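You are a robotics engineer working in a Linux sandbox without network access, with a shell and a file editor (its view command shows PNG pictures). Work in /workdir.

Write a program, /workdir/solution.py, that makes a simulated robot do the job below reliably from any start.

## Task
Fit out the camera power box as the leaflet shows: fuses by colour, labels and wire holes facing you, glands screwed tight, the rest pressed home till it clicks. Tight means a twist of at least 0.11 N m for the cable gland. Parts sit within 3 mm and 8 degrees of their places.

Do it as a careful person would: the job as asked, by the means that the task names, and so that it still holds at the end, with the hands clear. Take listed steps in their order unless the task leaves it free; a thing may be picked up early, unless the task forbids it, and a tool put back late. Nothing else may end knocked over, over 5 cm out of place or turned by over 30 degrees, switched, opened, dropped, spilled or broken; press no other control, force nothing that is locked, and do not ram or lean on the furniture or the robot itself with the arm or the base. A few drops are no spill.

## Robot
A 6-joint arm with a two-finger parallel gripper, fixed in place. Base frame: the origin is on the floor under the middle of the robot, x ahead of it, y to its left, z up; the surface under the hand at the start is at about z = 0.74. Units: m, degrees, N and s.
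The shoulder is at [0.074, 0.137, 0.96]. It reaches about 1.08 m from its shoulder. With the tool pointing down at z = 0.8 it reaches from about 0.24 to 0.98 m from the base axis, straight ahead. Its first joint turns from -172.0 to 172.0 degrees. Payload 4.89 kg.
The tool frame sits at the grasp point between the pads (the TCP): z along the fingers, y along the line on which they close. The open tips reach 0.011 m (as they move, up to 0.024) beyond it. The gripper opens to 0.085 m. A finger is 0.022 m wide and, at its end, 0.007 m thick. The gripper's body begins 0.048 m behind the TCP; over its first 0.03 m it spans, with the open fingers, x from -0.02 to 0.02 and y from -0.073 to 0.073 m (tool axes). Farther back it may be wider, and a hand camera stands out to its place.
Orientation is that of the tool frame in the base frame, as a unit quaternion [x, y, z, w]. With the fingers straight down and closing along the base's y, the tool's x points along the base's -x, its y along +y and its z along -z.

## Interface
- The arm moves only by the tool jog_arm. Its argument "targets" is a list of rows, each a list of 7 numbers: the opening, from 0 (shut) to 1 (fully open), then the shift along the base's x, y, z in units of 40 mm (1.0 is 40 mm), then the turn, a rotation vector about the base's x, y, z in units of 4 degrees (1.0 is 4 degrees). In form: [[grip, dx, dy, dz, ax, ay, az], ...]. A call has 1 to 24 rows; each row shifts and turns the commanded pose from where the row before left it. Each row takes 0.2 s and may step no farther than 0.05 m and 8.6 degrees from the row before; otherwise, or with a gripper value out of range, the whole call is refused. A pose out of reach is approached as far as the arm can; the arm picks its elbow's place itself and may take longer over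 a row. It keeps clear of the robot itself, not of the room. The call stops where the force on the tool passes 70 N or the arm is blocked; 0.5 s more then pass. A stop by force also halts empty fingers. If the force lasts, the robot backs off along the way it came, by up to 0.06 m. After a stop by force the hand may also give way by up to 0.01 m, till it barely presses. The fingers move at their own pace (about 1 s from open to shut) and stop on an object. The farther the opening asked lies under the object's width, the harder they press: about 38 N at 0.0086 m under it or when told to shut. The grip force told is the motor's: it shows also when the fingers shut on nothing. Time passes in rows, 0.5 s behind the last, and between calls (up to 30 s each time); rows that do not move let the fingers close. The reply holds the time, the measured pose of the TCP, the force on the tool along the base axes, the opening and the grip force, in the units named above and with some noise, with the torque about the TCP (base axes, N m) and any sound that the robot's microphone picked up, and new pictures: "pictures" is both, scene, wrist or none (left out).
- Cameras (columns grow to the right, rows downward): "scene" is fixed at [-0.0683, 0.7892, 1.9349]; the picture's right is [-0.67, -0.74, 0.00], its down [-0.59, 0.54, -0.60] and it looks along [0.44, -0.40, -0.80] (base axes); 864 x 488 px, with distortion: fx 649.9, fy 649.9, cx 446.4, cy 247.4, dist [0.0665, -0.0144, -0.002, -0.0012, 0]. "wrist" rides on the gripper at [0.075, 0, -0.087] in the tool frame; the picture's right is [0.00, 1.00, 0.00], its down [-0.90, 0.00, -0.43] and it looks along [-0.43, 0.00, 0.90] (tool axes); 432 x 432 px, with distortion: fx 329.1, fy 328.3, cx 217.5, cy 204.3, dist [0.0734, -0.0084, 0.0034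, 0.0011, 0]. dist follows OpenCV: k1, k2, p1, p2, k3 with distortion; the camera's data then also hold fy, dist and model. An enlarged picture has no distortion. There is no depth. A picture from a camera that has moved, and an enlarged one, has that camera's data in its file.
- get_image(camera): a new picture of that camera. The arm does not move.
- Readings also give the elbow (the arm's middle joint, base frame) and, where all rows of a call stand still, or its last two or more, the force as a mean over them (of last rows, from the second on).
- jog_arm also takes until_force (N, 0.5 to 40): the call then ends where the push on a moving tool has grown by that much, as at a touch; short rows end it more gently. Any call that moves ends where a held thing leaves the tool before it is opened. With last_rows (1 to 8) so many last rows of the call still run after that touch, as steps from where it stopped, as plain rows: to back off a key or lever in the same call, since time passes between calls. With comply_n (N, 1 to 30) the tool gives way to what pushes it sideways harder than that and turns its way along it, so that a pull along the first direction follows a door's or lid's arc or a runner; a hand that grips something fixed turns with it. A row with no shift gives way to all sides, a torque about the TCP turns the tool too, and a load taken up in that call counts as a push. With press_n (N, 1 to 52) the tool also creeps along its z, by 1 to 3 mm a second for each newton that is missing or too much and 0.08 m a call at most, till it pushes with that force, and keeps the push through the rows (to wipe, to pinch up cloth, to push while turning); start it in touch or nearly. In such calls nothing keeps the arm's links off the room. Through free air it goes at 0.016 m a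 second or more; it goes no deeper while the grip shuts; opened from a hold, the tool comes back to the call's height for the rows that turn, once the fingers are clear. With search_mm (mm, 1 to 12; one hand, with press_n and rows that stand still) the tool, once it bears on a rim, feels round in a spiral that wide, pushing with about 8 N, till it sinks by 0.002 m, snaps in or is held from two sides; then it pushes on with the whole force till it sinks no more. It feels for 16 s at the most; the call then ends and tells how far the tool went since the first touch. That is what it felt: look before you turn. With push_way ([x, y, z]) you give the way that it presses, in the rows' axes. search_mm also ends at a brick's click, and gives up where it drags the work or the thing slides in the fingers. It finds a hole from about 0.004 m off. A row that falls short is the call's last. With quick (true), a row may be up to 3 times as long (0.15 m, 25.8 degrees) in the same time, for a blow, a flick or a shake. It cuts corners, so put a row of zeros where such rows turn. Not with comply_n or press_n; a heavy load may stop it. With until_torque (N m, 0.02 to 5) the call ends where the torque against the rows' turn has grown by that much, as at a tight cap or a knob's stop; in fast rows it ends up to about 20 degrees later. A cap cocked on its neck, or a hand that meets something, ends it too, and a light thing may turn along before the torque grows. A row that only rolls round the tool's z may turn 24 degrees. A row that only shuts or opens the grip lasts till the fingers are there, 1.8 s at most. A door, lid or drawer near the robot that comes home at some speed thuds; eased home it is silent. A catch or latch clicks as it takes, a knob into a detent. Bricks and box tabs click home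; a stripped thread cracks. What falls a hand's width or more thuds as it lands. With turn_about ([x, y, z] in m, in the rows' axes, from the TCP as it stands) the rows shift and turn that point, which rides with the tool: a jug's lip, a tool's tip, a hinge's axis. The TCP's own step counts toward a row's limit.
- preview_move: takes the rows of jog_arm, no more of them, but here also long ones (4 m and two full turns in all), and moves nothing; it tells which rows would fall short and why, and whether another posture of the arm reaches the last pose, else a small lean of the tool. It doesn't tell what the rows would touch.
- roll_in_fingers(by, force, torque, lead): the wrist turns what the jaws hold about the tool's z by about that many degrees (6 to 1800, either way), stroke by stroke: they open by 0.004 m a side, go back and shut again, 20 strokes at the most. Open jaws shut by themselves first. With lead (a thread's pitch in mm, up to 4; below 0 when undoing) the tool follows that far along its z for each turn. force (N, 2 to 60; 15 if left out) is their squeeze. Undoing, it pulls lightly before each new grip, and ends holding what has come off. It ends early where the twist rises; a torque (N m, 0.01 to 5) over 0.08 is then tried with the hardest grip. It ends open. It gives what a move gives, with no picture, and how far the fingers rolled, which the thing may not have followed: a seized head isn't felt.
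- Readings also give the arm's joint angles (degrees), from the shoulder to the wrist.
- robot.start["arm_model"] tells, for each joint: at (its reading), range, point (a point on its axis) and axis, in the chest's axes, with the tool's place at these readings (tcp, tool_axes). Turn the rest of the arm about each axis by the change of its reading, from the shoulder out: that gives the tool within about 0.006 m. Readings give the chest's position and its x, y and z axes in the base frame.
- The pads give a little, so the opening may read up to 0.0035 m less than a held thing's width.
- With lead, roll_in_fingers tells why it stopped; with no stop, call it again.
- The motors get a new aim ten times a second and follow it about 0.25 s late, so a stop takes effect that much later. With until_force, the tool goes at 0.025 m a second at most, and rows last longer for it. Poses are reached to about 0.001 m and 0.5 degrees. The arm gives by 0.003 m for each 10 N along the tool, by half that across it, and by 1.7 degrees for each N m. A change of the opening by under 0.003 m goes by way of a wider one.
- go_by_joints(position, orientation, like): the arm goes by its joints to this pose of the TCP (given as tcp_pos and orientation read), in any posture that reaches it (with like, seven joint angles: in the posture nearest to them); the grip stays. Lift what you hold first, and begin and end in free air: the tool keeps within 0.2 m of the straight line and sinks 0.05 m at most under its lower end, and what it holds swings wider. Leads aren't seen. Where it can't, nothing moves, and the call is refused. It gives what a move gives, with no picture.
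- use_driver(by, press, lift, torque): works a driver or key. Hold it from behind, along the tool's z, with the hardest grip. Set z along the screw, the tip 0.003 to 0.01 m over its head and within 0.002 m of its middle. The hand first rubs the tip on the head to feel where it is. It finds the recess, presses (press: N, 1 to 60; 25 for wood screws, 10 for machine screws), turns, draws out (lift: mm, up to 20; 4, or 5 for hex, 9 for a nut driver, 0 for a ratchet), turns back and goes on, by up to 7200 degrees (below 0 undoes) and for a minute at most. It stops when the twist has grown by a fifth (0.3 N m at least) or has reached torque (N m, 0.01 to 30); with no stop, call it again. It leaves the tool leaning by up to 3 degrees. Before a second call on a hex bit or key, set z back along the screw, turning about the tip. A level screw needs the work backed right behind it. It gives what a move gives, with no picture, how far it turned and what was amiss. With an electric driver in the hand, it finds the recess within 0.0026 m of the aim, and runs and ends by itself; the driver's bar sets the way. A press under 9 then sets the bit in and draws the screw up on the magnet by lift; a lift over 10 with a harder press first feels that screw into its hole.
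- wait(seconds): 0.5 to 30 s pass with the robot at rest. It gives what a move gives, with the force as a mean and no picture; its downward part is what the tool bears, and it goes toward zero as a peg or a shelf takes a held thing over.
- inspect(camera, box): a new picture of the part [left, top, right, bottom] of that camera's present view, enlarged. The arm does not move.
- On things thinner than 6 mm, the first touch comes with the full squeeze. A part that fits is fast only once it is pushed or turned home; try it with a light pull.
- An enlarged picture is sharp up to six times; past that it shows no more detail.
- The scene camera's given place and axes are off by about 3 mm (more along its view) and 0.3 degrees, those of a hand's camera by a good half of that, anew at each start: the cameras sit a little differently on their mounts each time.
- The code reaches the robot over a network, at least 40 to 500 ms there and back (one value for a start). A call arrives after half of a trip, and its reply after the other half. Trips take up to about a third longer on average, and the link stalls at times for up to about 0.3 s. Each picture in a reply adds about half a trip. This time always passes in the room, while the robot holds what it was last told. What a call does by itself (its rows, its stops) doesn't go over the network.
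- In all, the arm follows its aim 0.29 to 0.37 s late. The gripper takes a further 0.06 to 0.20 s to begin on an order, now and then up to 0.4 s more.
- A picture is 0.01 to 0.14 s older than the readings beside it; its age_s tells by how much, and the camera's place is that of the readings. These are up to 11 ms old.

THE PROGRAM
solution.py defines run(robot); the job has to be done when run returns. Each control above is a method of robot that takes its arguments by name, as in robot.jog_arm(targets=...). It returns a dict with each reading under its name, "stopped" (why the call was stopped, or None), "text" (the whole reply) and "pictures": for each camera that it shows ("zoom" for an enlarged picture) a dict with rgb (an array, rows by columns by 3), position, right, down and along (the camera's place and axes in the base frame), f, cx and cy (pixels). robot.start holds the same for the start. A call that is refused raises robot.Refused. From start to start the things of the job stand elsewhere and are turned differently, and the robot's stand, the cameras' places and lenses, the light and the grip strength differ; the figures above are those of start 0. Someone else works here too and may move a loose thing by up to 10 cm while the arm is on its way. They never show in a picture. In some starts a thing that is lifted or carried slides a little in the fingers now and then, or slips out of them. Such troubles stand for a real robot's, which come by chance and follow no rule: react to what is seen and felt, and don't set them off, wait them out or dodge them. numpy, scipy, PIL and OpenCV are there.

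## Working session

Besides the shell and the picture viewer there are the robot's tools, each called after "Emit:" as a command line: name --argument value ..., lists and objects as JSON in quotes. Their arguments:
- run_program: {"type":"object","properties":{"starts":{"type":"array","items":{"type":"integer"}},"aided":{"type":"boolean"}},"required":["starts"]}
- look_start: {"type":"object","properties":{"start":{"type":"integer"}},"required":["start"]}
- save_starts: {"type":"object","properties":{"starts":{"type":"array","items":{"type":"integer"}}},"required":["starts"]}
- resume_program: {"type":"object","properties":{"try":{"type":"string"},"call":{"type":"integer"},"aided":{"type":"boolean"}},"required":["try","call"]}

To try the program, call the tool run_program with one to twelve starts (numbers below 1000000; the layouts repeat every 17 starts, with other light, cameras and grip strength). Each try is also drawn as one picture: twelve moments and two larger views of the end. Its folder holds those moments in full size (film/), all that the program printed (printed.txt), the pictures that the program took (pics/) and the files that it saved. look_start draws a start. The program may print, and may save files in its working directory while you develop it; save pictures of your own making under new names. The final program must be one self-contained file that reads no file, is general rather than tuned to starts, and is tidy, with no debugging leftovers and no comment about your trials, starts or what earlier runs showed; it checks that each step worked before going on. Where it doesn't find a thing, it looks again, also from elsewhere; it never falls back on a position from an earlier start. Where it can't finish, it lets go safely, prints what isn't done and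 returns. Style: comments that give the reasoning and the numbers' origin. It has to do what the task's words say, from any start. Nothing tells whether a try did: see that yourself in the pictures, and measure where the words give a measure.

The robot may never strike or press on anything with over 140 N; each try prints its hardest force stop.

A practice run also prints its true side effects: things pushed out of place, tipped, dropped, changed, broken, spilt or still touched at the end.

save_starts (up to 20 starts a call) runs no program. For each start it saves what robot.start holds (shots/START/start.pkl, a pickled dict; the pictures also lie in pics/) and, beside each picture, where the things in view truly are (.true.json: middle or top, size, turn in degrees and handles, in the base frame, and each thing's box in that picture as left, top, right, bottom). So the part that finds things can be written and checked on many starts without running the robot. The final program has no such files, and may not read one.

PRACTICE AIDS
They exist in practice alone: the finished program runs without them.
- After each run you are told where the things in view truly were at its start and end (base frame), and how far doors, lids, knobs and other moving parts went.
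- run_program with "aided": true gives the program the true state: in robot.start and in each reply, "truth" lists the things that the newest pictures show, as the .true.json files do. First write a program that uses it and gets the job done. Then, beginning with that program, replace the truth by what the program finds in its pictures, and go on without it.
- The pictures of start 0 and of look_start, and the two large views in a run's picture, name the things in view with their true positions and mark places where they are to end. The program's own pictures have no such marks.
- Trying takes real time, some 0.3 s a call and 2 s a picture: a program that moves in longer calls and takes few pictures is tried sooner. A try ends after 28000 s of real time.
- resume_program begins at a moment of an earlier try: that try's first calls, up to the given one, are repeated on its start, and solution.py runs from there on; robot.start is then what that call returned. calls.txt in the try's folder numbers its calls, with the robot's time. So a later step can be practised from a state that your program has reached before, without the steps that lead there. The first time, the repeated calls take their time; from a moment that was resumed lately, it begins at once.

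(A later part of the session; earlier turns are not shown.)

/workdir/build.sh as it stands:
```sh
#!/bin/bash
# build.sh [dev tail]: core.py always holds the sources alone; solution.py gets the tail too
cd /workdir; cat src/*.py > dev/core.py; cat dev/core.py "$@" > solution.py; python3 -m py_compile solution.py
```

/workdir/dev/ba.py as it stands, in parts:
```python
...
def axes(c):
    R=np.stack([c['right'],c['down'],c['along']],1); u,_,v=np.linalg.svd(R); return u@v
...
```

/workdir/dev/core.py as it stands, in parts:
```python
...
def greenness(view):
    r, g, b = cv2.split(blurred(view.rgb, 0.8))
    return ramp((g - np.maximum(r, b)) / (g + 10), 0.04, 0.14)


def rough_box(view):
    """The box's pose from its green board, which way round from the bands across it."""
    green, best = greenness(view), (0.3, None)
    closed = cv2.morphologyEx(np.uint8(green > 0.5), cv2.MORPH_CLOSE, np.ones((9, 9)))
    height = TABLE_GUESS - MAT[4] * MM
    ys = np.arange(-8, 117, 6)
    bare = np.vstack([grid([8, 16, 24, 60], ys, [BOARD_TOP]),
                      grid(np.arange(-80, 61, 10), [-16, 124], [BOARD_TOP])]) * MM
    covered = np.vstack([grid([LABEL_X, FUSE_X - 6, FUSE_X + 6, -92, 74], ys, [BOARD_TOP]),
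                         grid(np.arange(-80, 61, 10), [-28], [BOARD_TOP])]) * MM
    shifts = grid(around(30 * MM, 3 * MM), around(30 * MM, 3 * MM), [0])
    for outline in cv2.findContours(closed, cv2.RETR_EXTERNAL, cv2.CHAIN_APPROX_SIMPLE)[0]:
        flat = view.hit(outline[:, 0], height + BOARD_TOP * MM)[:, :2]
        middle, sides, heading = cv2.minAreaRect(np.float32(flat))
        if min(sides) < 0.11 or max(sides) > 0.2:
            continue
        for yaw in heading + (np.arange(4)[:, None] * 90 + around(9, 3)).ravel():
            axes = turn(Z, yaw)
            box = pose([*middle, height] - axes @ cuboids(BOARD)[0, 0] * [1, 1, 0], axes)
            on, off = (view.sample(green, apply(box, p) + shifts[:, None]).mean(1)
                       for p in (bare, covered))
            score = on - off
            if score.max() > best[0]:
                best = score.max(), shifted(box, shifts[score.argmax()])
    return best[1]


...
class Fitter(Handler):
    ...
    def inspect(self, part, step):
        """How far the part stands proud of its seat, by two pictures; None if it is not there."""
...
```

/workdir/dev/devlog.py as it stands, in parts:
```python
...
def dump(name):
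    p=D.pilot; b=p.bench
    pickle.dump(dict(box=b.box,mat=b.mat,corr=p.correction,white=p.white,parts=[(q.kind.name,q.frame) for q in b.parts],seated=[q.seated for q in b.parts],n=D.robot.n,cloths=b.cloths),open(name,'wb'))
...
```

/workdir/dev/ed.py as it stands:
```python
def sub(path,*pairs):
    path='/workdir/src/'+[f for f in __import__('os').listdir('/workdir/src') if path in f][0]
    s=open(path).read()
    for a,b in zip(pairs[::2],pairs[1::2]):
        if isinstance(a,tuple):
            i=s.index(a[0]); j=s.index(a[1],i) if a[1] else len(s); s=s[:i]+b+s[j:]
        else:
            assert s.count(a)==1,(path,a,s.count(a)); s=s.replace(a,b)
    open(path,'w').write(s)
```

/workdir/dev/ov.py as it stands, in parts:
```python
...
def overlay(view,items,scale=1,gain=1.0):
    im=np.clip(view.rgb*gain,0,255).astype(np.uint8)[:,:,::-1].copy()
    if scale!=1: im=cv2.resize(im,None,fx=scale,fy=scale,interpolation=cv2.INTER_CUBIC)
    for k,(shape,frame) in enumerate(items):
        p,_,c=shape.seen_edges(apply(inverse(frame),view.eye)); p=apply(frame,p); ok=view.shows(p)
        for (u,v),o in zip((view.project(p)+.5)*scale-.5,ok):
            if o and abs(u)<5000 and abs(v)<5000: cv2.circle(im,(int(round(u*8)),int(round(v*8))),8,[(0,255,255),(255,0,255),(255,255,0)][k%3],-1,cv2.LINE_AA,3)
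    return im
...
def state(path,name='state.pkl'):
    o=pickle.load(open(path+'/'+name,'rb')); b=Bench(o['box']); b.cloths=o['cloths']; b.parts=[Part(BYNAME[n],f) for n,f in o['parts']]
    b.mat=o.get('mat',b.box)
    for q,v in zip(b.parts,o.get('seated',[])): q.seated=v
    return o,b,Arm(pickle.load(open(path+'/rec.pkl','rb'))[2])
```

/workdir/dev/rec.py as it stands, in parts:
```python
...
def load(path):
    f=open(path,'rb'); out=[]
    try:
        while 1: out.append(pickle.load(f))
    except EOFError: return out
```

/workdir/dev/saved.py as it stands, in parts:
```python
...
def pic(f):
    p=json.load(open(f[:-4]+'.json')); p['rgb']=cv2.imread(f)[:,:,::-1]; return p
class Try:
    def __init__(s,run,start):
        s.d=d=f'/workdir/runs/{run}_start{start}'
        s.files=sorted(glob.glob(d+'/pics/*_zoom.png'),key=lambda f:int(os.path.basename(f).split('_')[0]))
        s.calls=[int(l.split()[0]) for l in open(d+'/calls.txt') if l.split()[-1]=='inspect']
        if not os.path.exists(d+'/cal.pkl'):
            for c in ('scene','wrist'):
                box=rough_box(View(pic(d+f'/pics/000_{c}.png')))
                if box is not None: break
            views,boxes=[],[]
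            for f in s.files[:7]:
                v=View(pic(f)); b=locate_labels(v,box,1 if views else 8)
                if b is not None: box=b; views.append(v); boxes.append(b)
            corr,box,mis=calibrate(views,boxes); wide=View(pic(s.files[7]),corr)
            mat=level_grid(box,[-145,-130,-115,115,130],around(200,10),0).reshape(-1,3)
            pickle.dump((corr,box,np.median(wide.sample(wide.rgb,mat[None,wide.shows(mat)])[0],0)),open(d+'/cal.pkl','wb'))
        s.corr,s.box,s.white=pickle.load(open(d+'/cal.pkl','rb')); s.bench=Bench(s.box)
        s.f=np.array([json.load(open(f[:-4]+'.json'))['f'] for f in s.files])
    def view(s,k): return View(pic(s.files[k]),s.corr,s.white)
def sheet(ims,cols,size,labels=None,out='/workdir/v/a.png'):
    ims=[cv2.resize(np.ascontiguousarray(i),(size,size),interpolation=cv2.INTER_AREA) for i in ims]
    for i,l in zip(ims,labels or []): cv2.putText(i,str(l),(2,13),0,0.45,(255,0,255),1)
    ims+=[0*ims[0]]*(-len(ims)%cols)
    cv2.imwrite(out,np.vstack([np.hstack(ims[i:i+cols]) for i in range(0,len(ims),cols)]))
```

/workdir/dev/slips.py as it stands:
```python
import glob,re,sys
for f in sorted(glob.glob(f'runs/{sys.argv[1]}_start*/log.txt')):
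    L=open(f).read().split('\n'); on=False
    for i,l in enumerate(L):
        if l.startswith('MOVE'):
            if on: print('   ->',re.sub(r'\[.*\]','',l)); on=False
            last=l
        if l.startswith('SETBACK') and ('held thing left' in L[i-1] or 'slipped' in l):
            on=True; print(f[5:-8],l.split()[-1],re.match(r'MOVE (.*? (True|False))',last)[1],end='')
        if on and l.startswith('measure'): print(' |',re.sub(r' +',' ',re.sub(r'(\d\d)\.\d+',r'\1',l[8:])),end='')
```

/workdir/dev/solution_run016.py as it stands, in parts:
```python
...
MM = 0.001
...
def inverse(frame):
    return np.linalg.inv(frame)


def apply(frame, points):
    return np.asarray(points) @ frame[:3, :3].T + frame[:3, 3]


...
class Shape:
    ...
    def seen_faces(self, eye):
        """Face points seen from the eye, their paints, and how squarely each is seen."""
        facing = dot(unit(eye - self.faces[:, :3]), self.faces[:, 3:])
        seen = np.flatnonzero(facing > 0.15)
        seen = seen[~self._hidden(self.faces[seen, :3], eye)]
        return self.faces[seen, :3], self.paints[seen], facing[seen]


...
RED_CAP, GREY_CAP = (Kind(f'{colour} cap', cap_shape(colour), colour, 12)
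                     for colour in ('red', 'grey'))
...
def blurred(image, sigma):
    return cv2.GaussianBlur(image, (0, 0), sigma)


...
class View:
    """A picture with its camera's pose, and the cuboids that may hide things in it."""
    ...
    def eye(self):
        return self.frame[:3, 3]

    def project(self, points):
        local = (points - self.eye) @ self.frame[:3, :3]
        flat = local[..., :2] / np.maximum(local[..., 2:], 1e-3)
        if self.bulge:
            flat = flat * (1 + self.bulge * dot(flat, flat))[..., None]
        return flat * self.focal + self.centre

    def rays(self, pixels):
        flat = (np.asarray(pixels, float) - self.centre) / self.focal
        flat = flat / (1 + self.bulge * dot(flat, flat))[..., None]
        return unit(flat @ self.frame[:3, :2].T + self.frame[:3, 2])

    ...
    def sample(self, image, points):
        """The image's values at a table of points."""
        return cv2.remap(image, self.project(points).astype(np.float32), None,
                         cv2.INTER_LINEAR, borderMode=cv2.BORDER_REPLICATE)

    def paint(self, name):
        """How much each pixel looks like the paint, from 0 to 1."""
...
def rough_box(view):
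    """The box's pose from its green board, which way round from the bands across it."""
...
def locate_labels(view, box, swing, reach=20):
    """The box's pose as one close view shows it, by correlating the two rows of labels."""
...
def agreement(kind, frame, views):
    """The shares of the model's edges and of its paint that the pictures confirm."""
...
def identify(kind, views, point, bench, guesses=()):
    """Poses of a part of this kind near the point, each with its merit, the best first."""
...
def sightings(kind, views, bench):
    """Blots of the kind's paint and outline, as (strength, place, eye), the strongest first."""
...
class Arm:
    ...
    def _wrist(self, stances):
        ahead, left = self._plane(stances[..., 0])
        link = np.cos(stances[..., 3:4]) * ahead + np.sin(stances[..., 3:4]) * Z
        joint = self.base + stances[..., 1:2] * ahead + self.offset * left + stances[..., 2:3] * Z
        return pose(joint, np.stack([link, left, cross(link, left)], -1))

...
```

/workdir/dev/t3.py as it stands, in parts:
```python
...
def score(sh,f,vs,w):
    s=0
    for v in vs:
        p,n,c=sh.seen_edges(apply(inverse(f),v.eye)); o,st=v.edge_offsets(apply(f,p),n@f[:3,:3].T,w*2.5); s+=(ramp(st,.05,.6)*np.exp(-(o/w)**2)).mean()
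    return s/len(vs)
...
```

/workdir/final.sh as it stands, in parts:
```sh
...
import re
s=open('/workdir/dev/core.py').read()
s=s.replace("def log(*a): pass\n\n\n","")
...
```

View /workdir/v/a.png

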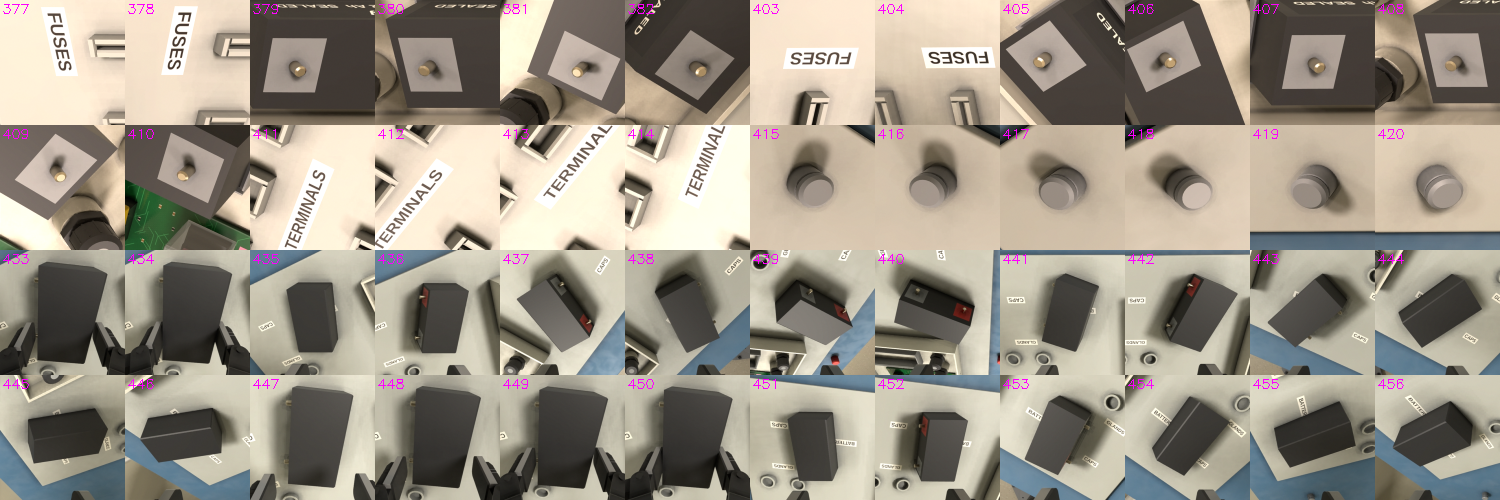

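```bash
cd /workdir/dev; cat > /tmp/a.py <<'E'
import sys; sys.path.insert(0,'/workdir/dev')
from saved import *
T=Try('016',6017); vs=[T.view(k) for k in range(415,421)]
def meet(vs):
    A=np.zeros((3,3));b=np.zeros(3)
    for v in vs: r=v.rays(v.size/2); M=np.eye(3)-np.outer(r,r); A+=M; b+=M@v.eye
    return np.linalg.solve(A,b)
p=meet(vs); print(apply(inverse(T.box),p)/MM)
for n in (2,4,6):
    m,f=identify(GREY_CAP,vs[:n],p,T.bench)[0]; print(n,m,agreement(GREY_CAP,f,vs[:n]),apply(inverse(T.box),f[:3,3])/MM,f[:3,2])
for v in vs:
    pts,pa,fa=GREY_CAP.shape.seen_faces(apply(inverse(f),v.eye)); c=np.median(v.sample(blurred(v.rgb,1.2),apply(f,pts)[None])[0],0)/v.white
    bg=np.median(v.rgb.reshape(-1,3),0)/v.white; print(c,(c/c[1]).round(3),'bg',bg,(bg/bg[1]).round(3),agreement(GREY_CAP,f,[v]))
for a,b in ((8,24),(239,259),(323,343),(349,365),(383,403)):
    ws=[T.view(k) for k in range(a,b)]
    print(a,[(round(s,2),int(np.linalg.norm(q-p)/MM)) for s,q,e in sightings(GREY_CAP,ws,T.bench)[:14]])
sheet([overlay(v,[(GREY_CAP.shape,f)]) for v in vs]+[np.uint8(255*v.paint('grey'))[...,None].repeat(3,2) for v in vs],6,200)
E
export OMP_NUM_THREADS=1 OPENBLAS_NUM_THREADS=1; python3 /tmp/a.py | sed 's/np.float64//g'; cd ..; for r in 009 011 012 013; do python3 dev/slips.py $r 2>/dev/null | cut -c1-130; done | grep -i -E "cover|batt"
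```

```text
[  87.17 -350.62    7.22]
2 0.6009190698896146 [0.83 0.26] [  87.69 -350.3     0.15] [ 0. -0.  1.]
4 0.624552625342125 [0.8  0.33] [  87.77 -350.19    0.31] [ 0.01 -0.    1.  ]
6 0.6411455163622063 [0.77 0.4 ] [  88.04 -350.2     0.17] [-0.01 -0.    1.  ]
[0.52 0.52 0.53] [1.   1.   1.01] bg [0.94 0.94 0.92] [1.   1.   0.98] [0.76 0.3 ]
[0.52 0.52 0.53] [0.99 1.   1.02] bg [0.94 0.94 0.93] [1.   1.   0.99] [0.68 0.21]
[0.61 0.61 0.64] [1.   1.   1.04] bg [0.92 0.92 0.9 ] [1.   1.   0.98] [0.81 0.46]
[0.47 0.47 0.47] [1.   1.   0.99] bg [0.98 0.98 0.98] [1. 1. 1.] [0.8  0.34]
[0.58 0.58 0.6 ] [0.99 1.   1.04] bg [0.91 0.9  0.88] [1.   1.   0.98] [0.85 0.42]
[0.65 0.65 0.68] [0.99 1.   1.04] bg [0.98 0.97 0.95] [1.01 1.   0.98] [0.64 0.63]
8 [((0.62), 680), ((0.45), 181), ((0.42), 167), ((0.41), 177), ((0.41), 673), ((0.41), 1), ((0.32), 762), ((0.29), 758), ((0.26), 654), ((0.25), 628), ((0.24), 639), ((0.22), 551), ((0.21), 586), ((0.19), 621)]
239 [((0.49), 179), ((0.43), 646), ((0.39), 650), ((0.37), 183), ((0.34), 1), ((0.32), 174), ((0.32), 1), ((0.3), 761), ((0.29), 652), ((0.22), 463), ((0.21), 463), ((0.21), 476), ((0.21), 461), ((0.2), 344)]
323 [((0.48), 649), ((0.41), 651), ((0.4), 670), ((0.37), 311), ((0.37), 647), ((0.36), 302), ((0.35), 1), ((0.34), 274), ((0.34), 658), ((0.34), 1), ((0.23), 476), ((0.23), 431), ((0.21), 615), ((0.21), 456)]
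349 [((0.38), 293), ((0.37), 1), ((0.35), 264), ((0.34), 2), ((0.31), 646), ((0.31), 292), ((0.29), 292), ((0.24), 655), ((0.2), 397), ((0.2), 478), ((0.19), 615), ((0.17), 427), ((0.17), 475), ((0.17), 398)]
383 [((0.47), 649), ((0.46), 648), ((0.38), 280), ((0.38), 621), ((0.37), 651), ((0.36), 622), ((0.35), 311), ((0.34), 274), ((0.34), 1), ((0.33), 598), ((0.33), 307), ((0.31), 615), ((0.3), 670), ((0.29), 654)]
009_start7 #828 battery True | battery 2 0.9 0.09 [ -83 -249 29] 1   -> MOVE battery True 2.7 0.0 0.0  #845
011_start27 #806 battery False | battery 2 0.92 0.08 [ -59 -215 30] 0   -> MOVE battery True 2.0 0.0 0.0  #813
013_start31 #356 orange fuse True | fuse cover 2 0.92 0.92 [-153 239 13 ] 0 | orange fuse 2 0.85 0.06 [-138 153 2.82] 90   -> MOVE
```

View /workdir/v/a.png

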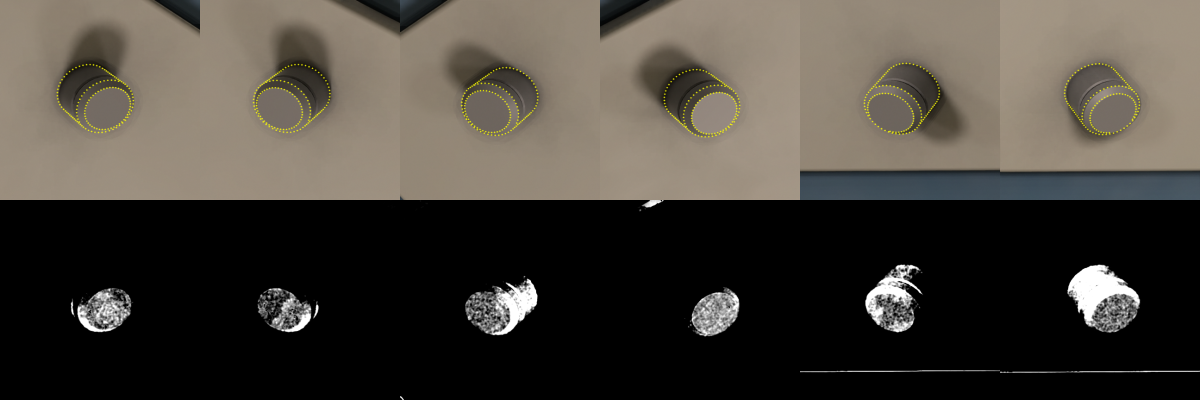

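```bash
cd /workdir/dev; cat > greyset.py <<'E'
from saved import *
# per try: the grey cap's pose, its close views, and the first survey's views
lay={}
for f in sorted(glob.glob('/workdir/runs/0*/state.pkl')):
    o=pickle.load(open(f,'rb')); s=int(f.split('start')[1].split('/')[0])
    for n,fr in o['parts']:
        if n=='grey cap': lay[s%17]=inverse(o['box'])@fr
out=[]
for d in sorted(glob.glob('/workdir/runs/01[12346]_start*')):
    run,s=d.split('/')[-1].split('_start'); s=int(s)
    if any(o[1]==s for o in out): continue
    T=Try(run,s); fr=T.box@lay[s%17]; p=apply(fr,GREY_CAP.shape.middle); ks=[]
    for k,f in enumerate(T.files):
        j=json.load(open(f[:-4]+'.json')); j['rgb']=np.zeros((432,432,3)); v=View(j,T.corr)
        if np.linalg.norm(v.project(p)-216)<70 and 0.22<np.linalg.norm(v.eye-p)<0.3 and T.f[k]>1200: ks.append(k)
    if len(ks)>=2:
        vs=[T.view(k) for k in ks[:2]]; m,f2=identify(GREY_CAP,vs,p,T.bench,[fr])[0]
        print(run,s,s%17,apply(inverse(T.box),p)/MM,ks[:6],round(m,2),agreement(GREY_CAP,f2,vs)); fr=f2
    out.append((run,s,fr,ks[:6]))
pickle.dump(out,open('grey.pkl','wb'))
E
export OMP_NUM_THREADS=1 OPENBLAS_NUM_THREADS=1; python3 -c "
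import cv2; print(cv2.imread('/workdir/runs/014_start45/pics/886_zoom.png').shape)"; time python3 greyset.py 2>&1 | sed 's/  */ /g' | cut -c1-110
```

```text
(432, 432, 3)
011 16 16 [ 88.32 -349.83 7.84] [58, 59, 60, 61, 62, 63] 0.71 [0.81 0.49]
011 17 0 [-187.63 -133.75 0.16] [56, 57] 0.98 [0.91 0.87]
011 18 1 [-199.85 -309.29 -0.29] [50, 51] 0.86 [0.86 0.69]
011 19 2 [-191.44 -95.89 -0.29] [52, 53] 0.9 [0.84 0.79]
011 20 3 [-145.21 -206.86 8.01] [54, 55] 0.91 [0.89 0.76]
011 21 4 [-190.69 -227.09 0.81] [56, 57] 0.97 [0.86 0.9 ]
Traceback (most recent call last):
 File "/workdir/dev/greyset.py", line 12, in <module>
 T=Try(run,s); fr=T.box@lay[s%17]; p=apply(fr,GREY_CAP.shape.middle); ks=[]
 File "/workdir/dev/saved.py", line 19, in __init__
 corr,box,mis=calibrate(views,boxes); wide=View(pic(s.files[7]),corr)
 ~~~~~~~~~^^^^^^^^^^^^^
 File "/workdir/dev/core.py", line 660, in calibrate
 found = least_squares(misfit, np.zeros(10), loss='soft_l1', f_scale=0.2, diff_step=None)
 File "/workdir/dev/core.py", line 656, in misfit
 correction, box = unpack(v)
 ~~~~~~^^^
 File "/workdir/dev/core.py", line 653, in unpack
 return (pose(v[:3] * MM, turn(v[3:6], 1)), boxes[0] @ pose(v[6:9] * MM, turn(Z, v[9])))
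 ~~~~~^^^
IndexError: list index out of range
real	0m11.289s
user	0m8.204s
sys	0m1.262s
```

```bash
cd /workdir/dev; cat > /tmp/a.py <<'E'
import sys; sys.path.insert(0,'/workdir/dev')
from saved import *
from rec import load
print(list(pickle.load(open('/workdir/runs/011_start22/rec.pkl','rb'))[2]['pictures']))
for d in sorted(glob.glob('/workdir/runs/01[12346]_start*')):
    bs=[rough_box(View(pic(d+f'/pics/000_{c}.png'))) for c in ('scene','wrist')]
    if any(b is None for b in bs) or np.linalg.norm(bs[0]-bs[1])>0.15: print(d[-12:],[None if b is None else (b[:2,3].round(3),b[:2,0]) for b in bs])
E
export OMP_NUM_THREADS=1 OPENBLAS_NUM_THREADS=1; python3 /tmp/a.py | cut -c1-150; head -12 ../runs/011_start22/log.txt | cut -c1-130; ls ../runs/011_start22/pics | sort -n | head -12
```

```text
['scene', 'wrist']
/011_start16 [(array([0.7 , 0.23]), array([1.  , 0.01])), None]
/011_start20 [(array([0.65, 0.17]), array([ 1., -0.])), None]
/011_start21 [(array([0.66, 0.23]), array([ 1., -0.])), None]
/011_start22 [(array([0.98, 0.49]), array([0.85, 0.52])), (array([0.65, 0.13]), array([ 1.  , -0.05]))]
/011_start24 [(array([0.66, 0.28]), array([1.  , 0.01])), None]
/011_start25 [(array([0.76, 0.23]), array([1., 0.])), None]
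/011_start27 [(array([0.56, 0.18]), array([1.  , 0.01])), None]
/012_start30 [(array([0.76, 0.18]), array([ 1., -0.])), None]
/012_start35 [(array([0.65, 0.19]), array([ 1., -0.])), None]
/013_start37 [(array([0.66, 0.19]), array([ 1., -0.])), None]
/014_start45 [(array([0.71, 0.22]), array([ 1., -0.])), None]
/014_start46 [(array([0.66, 0.28]), array([1., 0.])), None]
/014_start51 [None, None]
/014_start52 [(array([0.66, 0.18]), array([ 1.  , -0.01])), (array([0.61, 0.28]), array([-1.  , -0.05]))]
/014_start54 [(array([0.66, 0.18]), array([1., 0.])), None]
16_start1014 [(array([0.71, 0.23]), array([ 1., -0.])), None]
16_start3022 [(array([0.76, 0.17]), array([1., 0.])), None]
16_start4026 [(array([0.6 , 0.28]), array([1.  , 0.01])), None]
/016_start56 [(array([0.67, 0.12]), array([ 1., -0.])), None]
/016_start58 [(array([0.65, 0.27]), array([1., 0.])), None]
/016_start60 [(array([0.76, 0.18]), array([1.  , 0.01])), (array([0.72, 0.29]), array([-1.,  0.]))]
16_start6017 [(array([0.71, 0.23]), array([1., 0.])), None]
16_start7010 [(array([0.76, 0.33]), array([1.  , 0.01])), None]
  #2 jog_arm t=3.8 {'rows': 13, 'd': [333.0, 279.9, -83.5]} p=[857.8, 578.5, 926.3] F=[0.76, 0.49, 0.63] w=85.2 g=0.1  
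  #4 jog_arm t=6.4 {'rows': 7, 'd': [50.3, -174.8, -18.2]} p=[910.0, 404.7, 907.6] F=[-0.18, -0.4, -0.15] w=85.2 g=0.1  
  #6 jog_arm t=10.0 {'rows': 12, 'd': [-27.6, 109.9, -39.9]} p=[881.6, 512.4, 866.9] F=[-0.12, 0.25, 0.06] w=85.2 g=0.1  
  #8 jog_arm t=13.7 {'rows': 12, 'd': [29.8, -28.3, 0.1]} p=[912.4, 484.1, 866.5] F=[0.11, -0.18, 0.15] w=85.2 g=0.1  
  #10 jog_arm t=15.9 {'rows': 5, 'd': [-24.8, 28.8, 20.2]} p=[887.2, 512.7, 886.9] F=[-0.41, -0.27, 0.4] w=85.2 g=0.1  
  #12 jog_arm t=19.5 {'rows': 12, 'd': [-2.4, -33.4, -23.3]} p=[884.2, 479.3, 863.4] F=[-0.09, 0.21, -0.01] w=85.2 g=0.1  
  #14 jog_arm t=23.2 {'rows': 12, 'd': [-91.5, -17.9, 255.6]} p=[792.3, 461.0, 1119.2] F=[-0.23, -0.29, 0.26] w=85.2 g=0.1  
  #16 jog_arm t=26.6 {'rows': 10, 'd': [-168.5, -190.8, -199.6]} p=[623.7, 270.5, 920.3] F=[-0.47, -0.36, -0.69] w=85.2 g=0.0  
  #18 jog_arm t=29.2 {'rows': 7, 'd': [0.9, -176.8, -0.2]} p=[625.2, 95.9, 919.5] F=[-0.02, -0.8, 0.02] w=85.2 g=0.0  
  #20 jog_arm t=32.8 {'rows': 12, 'd': [-18.7, 119.1, -53.9]} p=[606.3, 213.0, 864.3] F=[-0.14, 0.09, -0.17] w=85.2 g=0.0  
  #22 jog_arm t=36.5 {'rows': 13, 'd': [73.3, -30.8, -21.9]} p=[679.9, 182.9, 844.4] F=[0.07, -0.04, 0.36] w=85.2 g=0.0  
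  #24 jog_arm t=39.2 {'rows': 8, 'd': [-98.7, -1.5, 42.3]} p=[581.1, 180.3, 886.9] F=[-0.62, -0.35, 0.98] w=85.2 g=0.0  
000_scene.json
000_scene.png
000_wrist.json
000_wrist.png
001_wrist.json
001_wrist.png
003_zoom.json
003_zoom.png
006_zoom.json
006_zoom.png
008_zoom.json
008_zoom.png
```

```bash
cd /workdir/dev; ls ../shots | wc -l; cat > roughstat.py <<'E'
from saved import *
import core,inspect
src=inspect.getsource(core.rough_box).replace('return best[1]','return best').replace('(0.3, None)','(0.0, None)'); exec(src,core.__dict__)
lay={}
for f in sorted(glob.glob('/workdir/runs/0*/state.pkl')): lay[int(f.split('start')[1].split('/')[0])%17]=pickle.load(open(f,'rb'))['box']
R={'scene':[],'wrist':[]}; seen=set()
for d in sorted(glob.glob('/workdir/runs/0*_start*')):
    s=int(d.split('start')[1])
    if s in seen or not os.path.exists(d+'/pics/000_scene.png'): continue
    seen.add(s)
    for c in R:
        m,b=core.rough_box(View(pic(d+f'/pics/000_{c}.png')))
        R[c].append((round(float(m),2),s,b is not None and np.linalg.norm((b-lay[s%17])[:2,3])<0.03 and b[0,0]>0.98))
for c in R:
    print(c,'true',sorted(m for m,s,ok in R[c] if ok)); print(c,'false',sorted((m,s) for m,s,ok in R[c] if not ok))
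E
export OMP_NUM_THREADS=1 OPENBLAS_NUM_THREADS=1; python3 roughstat.py; python3 - <<'E'
import sys; sys.path.insert(0,'/workdir/dev')
from saved import *
rows=[]
for d in ('011_start22','014_start51'):
    v=View(pic(f'/workdir/runs/{d}/pics/000_scene.png')); rows.append(np.hstack([overlay(v,[],gain=1.4),np.uint8(255*greenness(v))[...,None].repeat(3,2)]))
cv2.imwrite('/workdir/v/a.png',cv2.resize(np.vstack(rows),None,fx=0.75,fy=0.75,interpolation=cv2.INTER_AREA))
E
```

```text
17
scene true [0.48, 0.53, 0.62, 0.75, 0.78, 0.79, 0.79, 0.79, 0.79, 0.79, 0.79, 0.79, 0.8, 0.8, 0.8, 0.81, 0.81, 0.81, 0.81, 0.81, 0.81, 0.82, 0.82, 0.82, 0.82, 0.82, 0.82, 0.83, 0.83, 0.83, 0.83, 0.83, 0.83, 0.83, 0.83, 0.83, 0.84, 0.84, 0.84, 0.84, 0.84, 0.84, 0.85, 0.85, 0.85, 0.86, 0.86, 0.86, 0.86, 0.86, 0.86, 0.86, 0.86, 0.86, 0.86, 0.87, 0.92, 0.93, 0.94, 0.95]
scene false [(0.0, 6), (0.0, 51), (0.41, 22)]
wrist true [0.65, 0.7, 0.73, 0.73, 0.73, 0.75, 0.81, 0.83, 0.85, 0.86, 0.87, 0.88, 0.89, 0.9, 0.9, 0.9, 0.91, 0.92, 0.93, 0.94, 0.94, 0.94, 0.94, 0.95, 0.95, 0.95, 0.96, 0.96, 0.96, 0.96, 0.96, 0.97, 0.97, 0.97]
wrist false [(0.0, 4), (0.0, 5), (0.0, 9), (0.0, 10), (0.0, 11), (0.0, 15), (0.0, 16), (0.0, 20), (0.0, 21), (0.0, 24), (0.0, 25), (0.0, 27), (0.0, 30), (0.0, 35), (0.0, 37), (0.0, 45), (0.0, 46), (0.0, 51), (0.0, 54), (0.0, 56), (0.0, 58), (0.0, 1014), (0.0, 3022), (0.0, 4026), (0.0, 6017), (0.0, 7010), (0.61, 52), (0.67, 60), (0.68, 2)]
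```

View /workdir/v/a.png

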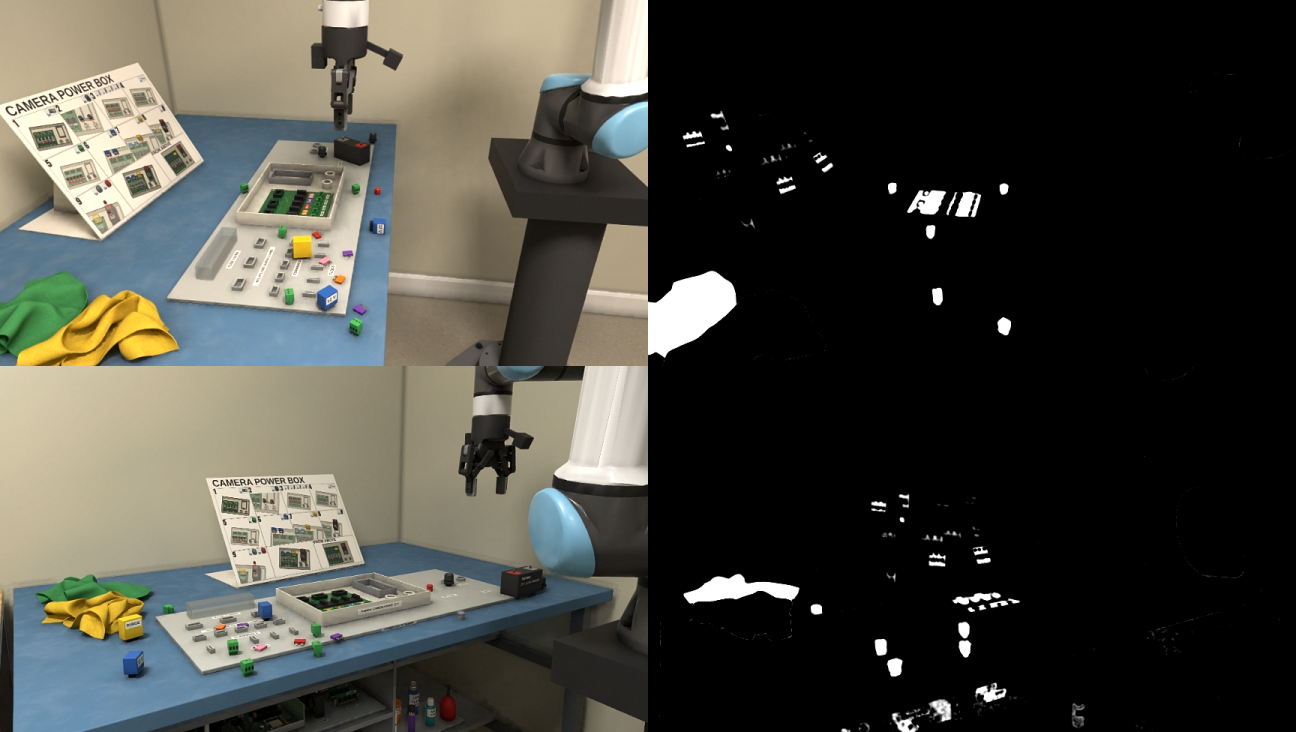

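```bash
cd /workdir/dev; cat > /tmp/e.py <<'E'
import sys; sys.path.insert(0,'/workdir/dev')
from ed import sub
sub('30_',
'''    """The box's pose from its green board, which way round from the bands across it."""
    green, best = greenness(view), (0.3, None)
    closed = cv2.morphologyEx(np.uint8(green > 0.5), cv2.MORPH_CLOSE, np.ones((9, 9)))
''',
'''    """The box's pose from its green board and the bands across it; its front faces the robot."""
    green, best = greenness(view), (0.7, None)      # a plain green cloth can score half
    # The bands may cut the board in pieces, so gaps of two widths are closed.
    outlines = [outline for gap in (9, 21) for outline in cv2.findContours(
        cv2.morphologyEx(np.uint8(green > 0.5), cv2.MORPH_CLOSE, np.ones((gap, gap))),
        cv2.RETR_EXTERNAL, cv2.CHAIN_APPROX_SIMPLE)[0]]
''',
"    for outline in cv2.findContours(closed, cv2.RETR_EXTERNAL, cv2.CHAIN_APPROX_SIMPLE)[0]:\n","    for outline in outlines:\n",
"            if score.max() > best[0]:\n                best = score.max(), shifted","            if score.max() > best[0] and axes[:2, 0] @ middle > 0:\n                best = score.max(), shifted")
sub('55_',
'''views + [view], boxes + [box]
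''','''views + [view], boxes + [box]
            elif not views:
                return False
''')
E
python3 /tmp/e.py; cd ..; ./build.sh; cd dev; sed -i "s/(0.3, None)/(0.7, None)/; s/R={'scene':\[\],'wrist':\[\]}/R={'scene':[],'wrist':[],'high':[]}/" roughstat.py; python3 - <<'E'
s=open('roughstat.py').read()
s=s.replace("        m,b=core.rough_box(View(pic(d+f'/pics/000_{c}.png')))","""        f=d+f'/pics/000_{c}.png'
        if c=='high':
            fs=sorted(glob.glob(d+'/pics/00[2-9]_wrist.png'))+[g for g in sorted(glob.glob(d+'/pics/0[0-4]?_zoom.png')) if json.load(open(g[:-3]+'json'))['f']<360]
            if not fs: continue
            f=fs[0]
        m,b=core.rough_box(View(pic(f)))
        if 'wrist' in f and c=='high': print(f,m)""")
open('roughstat.py','w').write(s)
s=open('saved.py').read()
i=s.index("            for c in ('scene'"); j=s.index("            corr,box,mis")
s=s[:i]+"""            box=[pickle.load(open(f,'rb'))['box'] for f in glob.glob('/workdir/runs/0*/state.pkl') if int(f.split('start')[1].split('/')[0])%17==start%17][0]
            views,boxes=[],[]
            for f in s.files[s.k0-7:s.k0]:
                v=View(pic(f)); b=locate_labels(v,box,1 if views else 8)
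                if b is not None: box=b; views.append(v); boxes.append(b)
"""+s[j:]
l="        s.f=np.array([json.load(open(f[:-4]+'.json'))['f'] for f in s.files])\n"
s=s.replace(l,'').replace("        if not os.path.exists(d+'/cal.pkl')",l+"        s.k0=int(np.argmax(s.f<s.f.min()*1.001))\n        while s.f[s.k0+1]<s.f.min()*1.8 or not np.isclose(s.f[s.k0+1],s.f[s.k0+4],rtol=1e-3): s.k0+=1\n        if not os.path.exists(d+'/cal.pkl')").replace("s.files[7]","s.files[s.k0]")
open('saved.py','w').write(s)
E
export OMP_NUM_THREADS=1 OPENBLAS_NUM_THREADS=1; python3 roughstat.py | sed 's/(0.0, [0-9]*), //g' | cut -c1-230;  python3 greyset.py 2>&1 | sed 's/  */ /g' | awk '{print}' | cut -c1-110 | sort -k3 -n | awk '{printf "%s\n",$0}' | sed -E 's/\[[0-9, ]+\]//' | paste - - 
```

```text
/workdir/runs/002_start0/pics/002_wrist.png 0.0
/workdir/runs/004_start1/pics/005_wrist.png 0.82586163
/workdir/runs/004_start10/pics/004_wrist.png 0.81526417
/workdir/runs/004_start5/pics/005_wrist.png 0.844547
/workdir/runs/014_start51/pics/003_wrist.png 0.95684016
scene true [0.48, 0.54, 0.62, 0.75, 0.78, 0.79, 0.79, 0.79, 0.79, 0.79, 0.79, 0.79, 0.8, 0.8, 0.8, 0.81, 0.81, 0.81, 0.81, 0.81, 0.81, 0.82, 0.82, 0.82, 0.82, 0.82, 0.83, 0.83, 0.83, 0.83, 0.83, 0.83, 0.83, 0.83, 0.83, 0.84, 0.84,
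scene false [(0.41, 22)]
wrist true [0.27, 0.55, 0.65, 0.7, 0.73, 0.73, 0.74, 0.75, 0.81, 0.83, 0.86, 0.86, 0.87, 0.88, 0.89, 0.9, 0.9, 0.9, 0.91, 0.92, 0.93, 0.94, 0.94, 0.94, 0.94, 0.95, 0.95, 0.95, 0.96, 0.96, 0.96, 0.96, 0.96, 0.97, 0.97, 0.97]
wrist false [(0.47, 2)]
high true [0.82, 0.83, 0.84, 0.94, 0.95, 0.95, 0.95, 0.95, 0.95, 0.95, 0.95, 0.95, 0.95, 0.95, 0.95, 0.95, 0.95, 0.96, 0.96, 0.96, 0.96, 0.96, 0.96, 0.96, 0.96, 0.96, 0.96, 0.96, 0.96, 0.96, 0.96, 0.96, 0.96, 0.96, 0.96, 0.96, 0.9
high false [(0.0, 0)]
011 17 0 [-187.63 -133.75 0.16]  0.98 [0.91 0.87]	012 34 0 [-187.63 -133.75 0.16]  0.86 [0.81 0.76]
014 51 0 [-187.63 -133.75 0.16]  0.9 [0.92 0.72]	011 18 1 [-199.85 -309.29 -0.29]  0.86 [0.86 0.69]
012 35 1 [-199.85 -309.29 -0.29]  0.88 [0.88 0.71]	014 52 1 [-199.85 -309.29 -0.29]  0.71 [0.79 0.49]
011 19 2 [-191.44 -95.89 -0.29]  0.9 [0.84 0.79]	013 36 2 [-191.44 -95.89 -0.29]  0.87 [0.76 0.82]
014 53 2 [-191.44 -95.89 -0.29]  0.89 [0.88 0.74]	011 20 3 [-145.21 -206.86 8.01]  0.91 [0.89 0.76]
013 37 3 [-145.21 -206.86 8.01]  0.87 [0.83 0.75]	014 54 3 [-145.21 -206.86 8.01]  0.9 [0.89 0.75]
011 21 4 [-190.69 -227.09 0.81]  0.97 [0.86 0.9 ]	014 55 4 [-190.69 -227.09 0.81]  0.94 [0.84 0.87]
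011 22 5 [-108.75 -322.12 7.71]  0.77 [0.78 0.61]	016 56 5 [-108.75 -322.12 7.71]  0.8 [0.85 0.61]
011 23 6 [-107.1 -480.46 -0.31]  0.89 [0.87 0.75]	013 40 6 [-107.1 -480.46 -0.31]  0.91 [0.87 0.79]
014 57 6 [-107.1 -480.46 -0.31]  0.89 [0.89 0.73]	016 7010 6 [-107.1 -480.46 -0.31]  0.83 [0.89 0.62]
011 24 7 [ -9.42 -467.04 0.03]  0.75 [0.93 0.43]	016 58 7 [ -9.42 -467.04 0.03]  0.65 [0.79 0.39]
011 25 8 [ 11.03 -360.31 7.8 ]  0.75 [0.8 0.56]	016 59 8 [ 11.03 -360.31 7.8 ]  0.8 [0.79 0.66]
011 26 9 [-151.45 -229.78 7.64]  0.82 [0.83 0.66]	016 60 9 [-151.45 -229.78 7.64]  0.87 [0.89 0.69]
011 27 10 [-125.14 -90.68 7.97]  0.9 [0.86 0.78]	016 61 10 [-125.14 -90.68 7.97]  0.87 [0.86 0.71]
012 28 11 [-149.03 -274.91 7.7 ]  0.91 [0.86 0.8 ]	014 45 11 [-149.03 -274.91 7.7 ]  0.91 [0.87 0.79]
016 1014 11 [-149.03 -274.91 7.7 ]  0.91 [0.84 0.81]	012 29 12 [-112.32 -282.77 8.03]  0.91 [0.84 0.8 ]
014 46 12 [-112.32 -282.77 8.03]  0.82 [0.82 0.67]	016 2018 12 [-112.32 -282.77 8.03]  0.84 [0.83 0.7 ]
012 30 13 [ -27.15 -156.98 8.19]  0.8 [0.86 0.59]	014 47 13 [ -27.15 -156.98 8.19]  0.74 [0.87 0.47]
016 3022 13 [ -27.15 -156.98 8.19]  0.72 [0.84 0.46]	012 31 14 [ 53.3 -445.56 0.25]  0.87 [0.87 0.71]
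014 48 14 [ 53.3 -445.56 0.25]  0.98 [0.89 0.9 ]	016 4026 14 [ 53.3 -445.56 0.25]  1.0 [0.9 0.93]
012 32 15 [-122.8 -122.07 7.45]  0.88 [0.87 0.73]	014 49 15 [-122.8 -122.07 7.45]  0.86 [0.85 0.71]
016 5030 15 [-122.8 -122.07 7.45]  0.84 [0.84 0.69]	011 16 16 [ 88.32 -349.83 7.84]  0.71 [0.81 0.49]
014 50 16 [ 88.32 -349.83 7.84]  0.92 [0.87 0.8 ]	016 6017 16 [ 88.32 -349.83 7.84]  0.65 [0.84 0.35]
```

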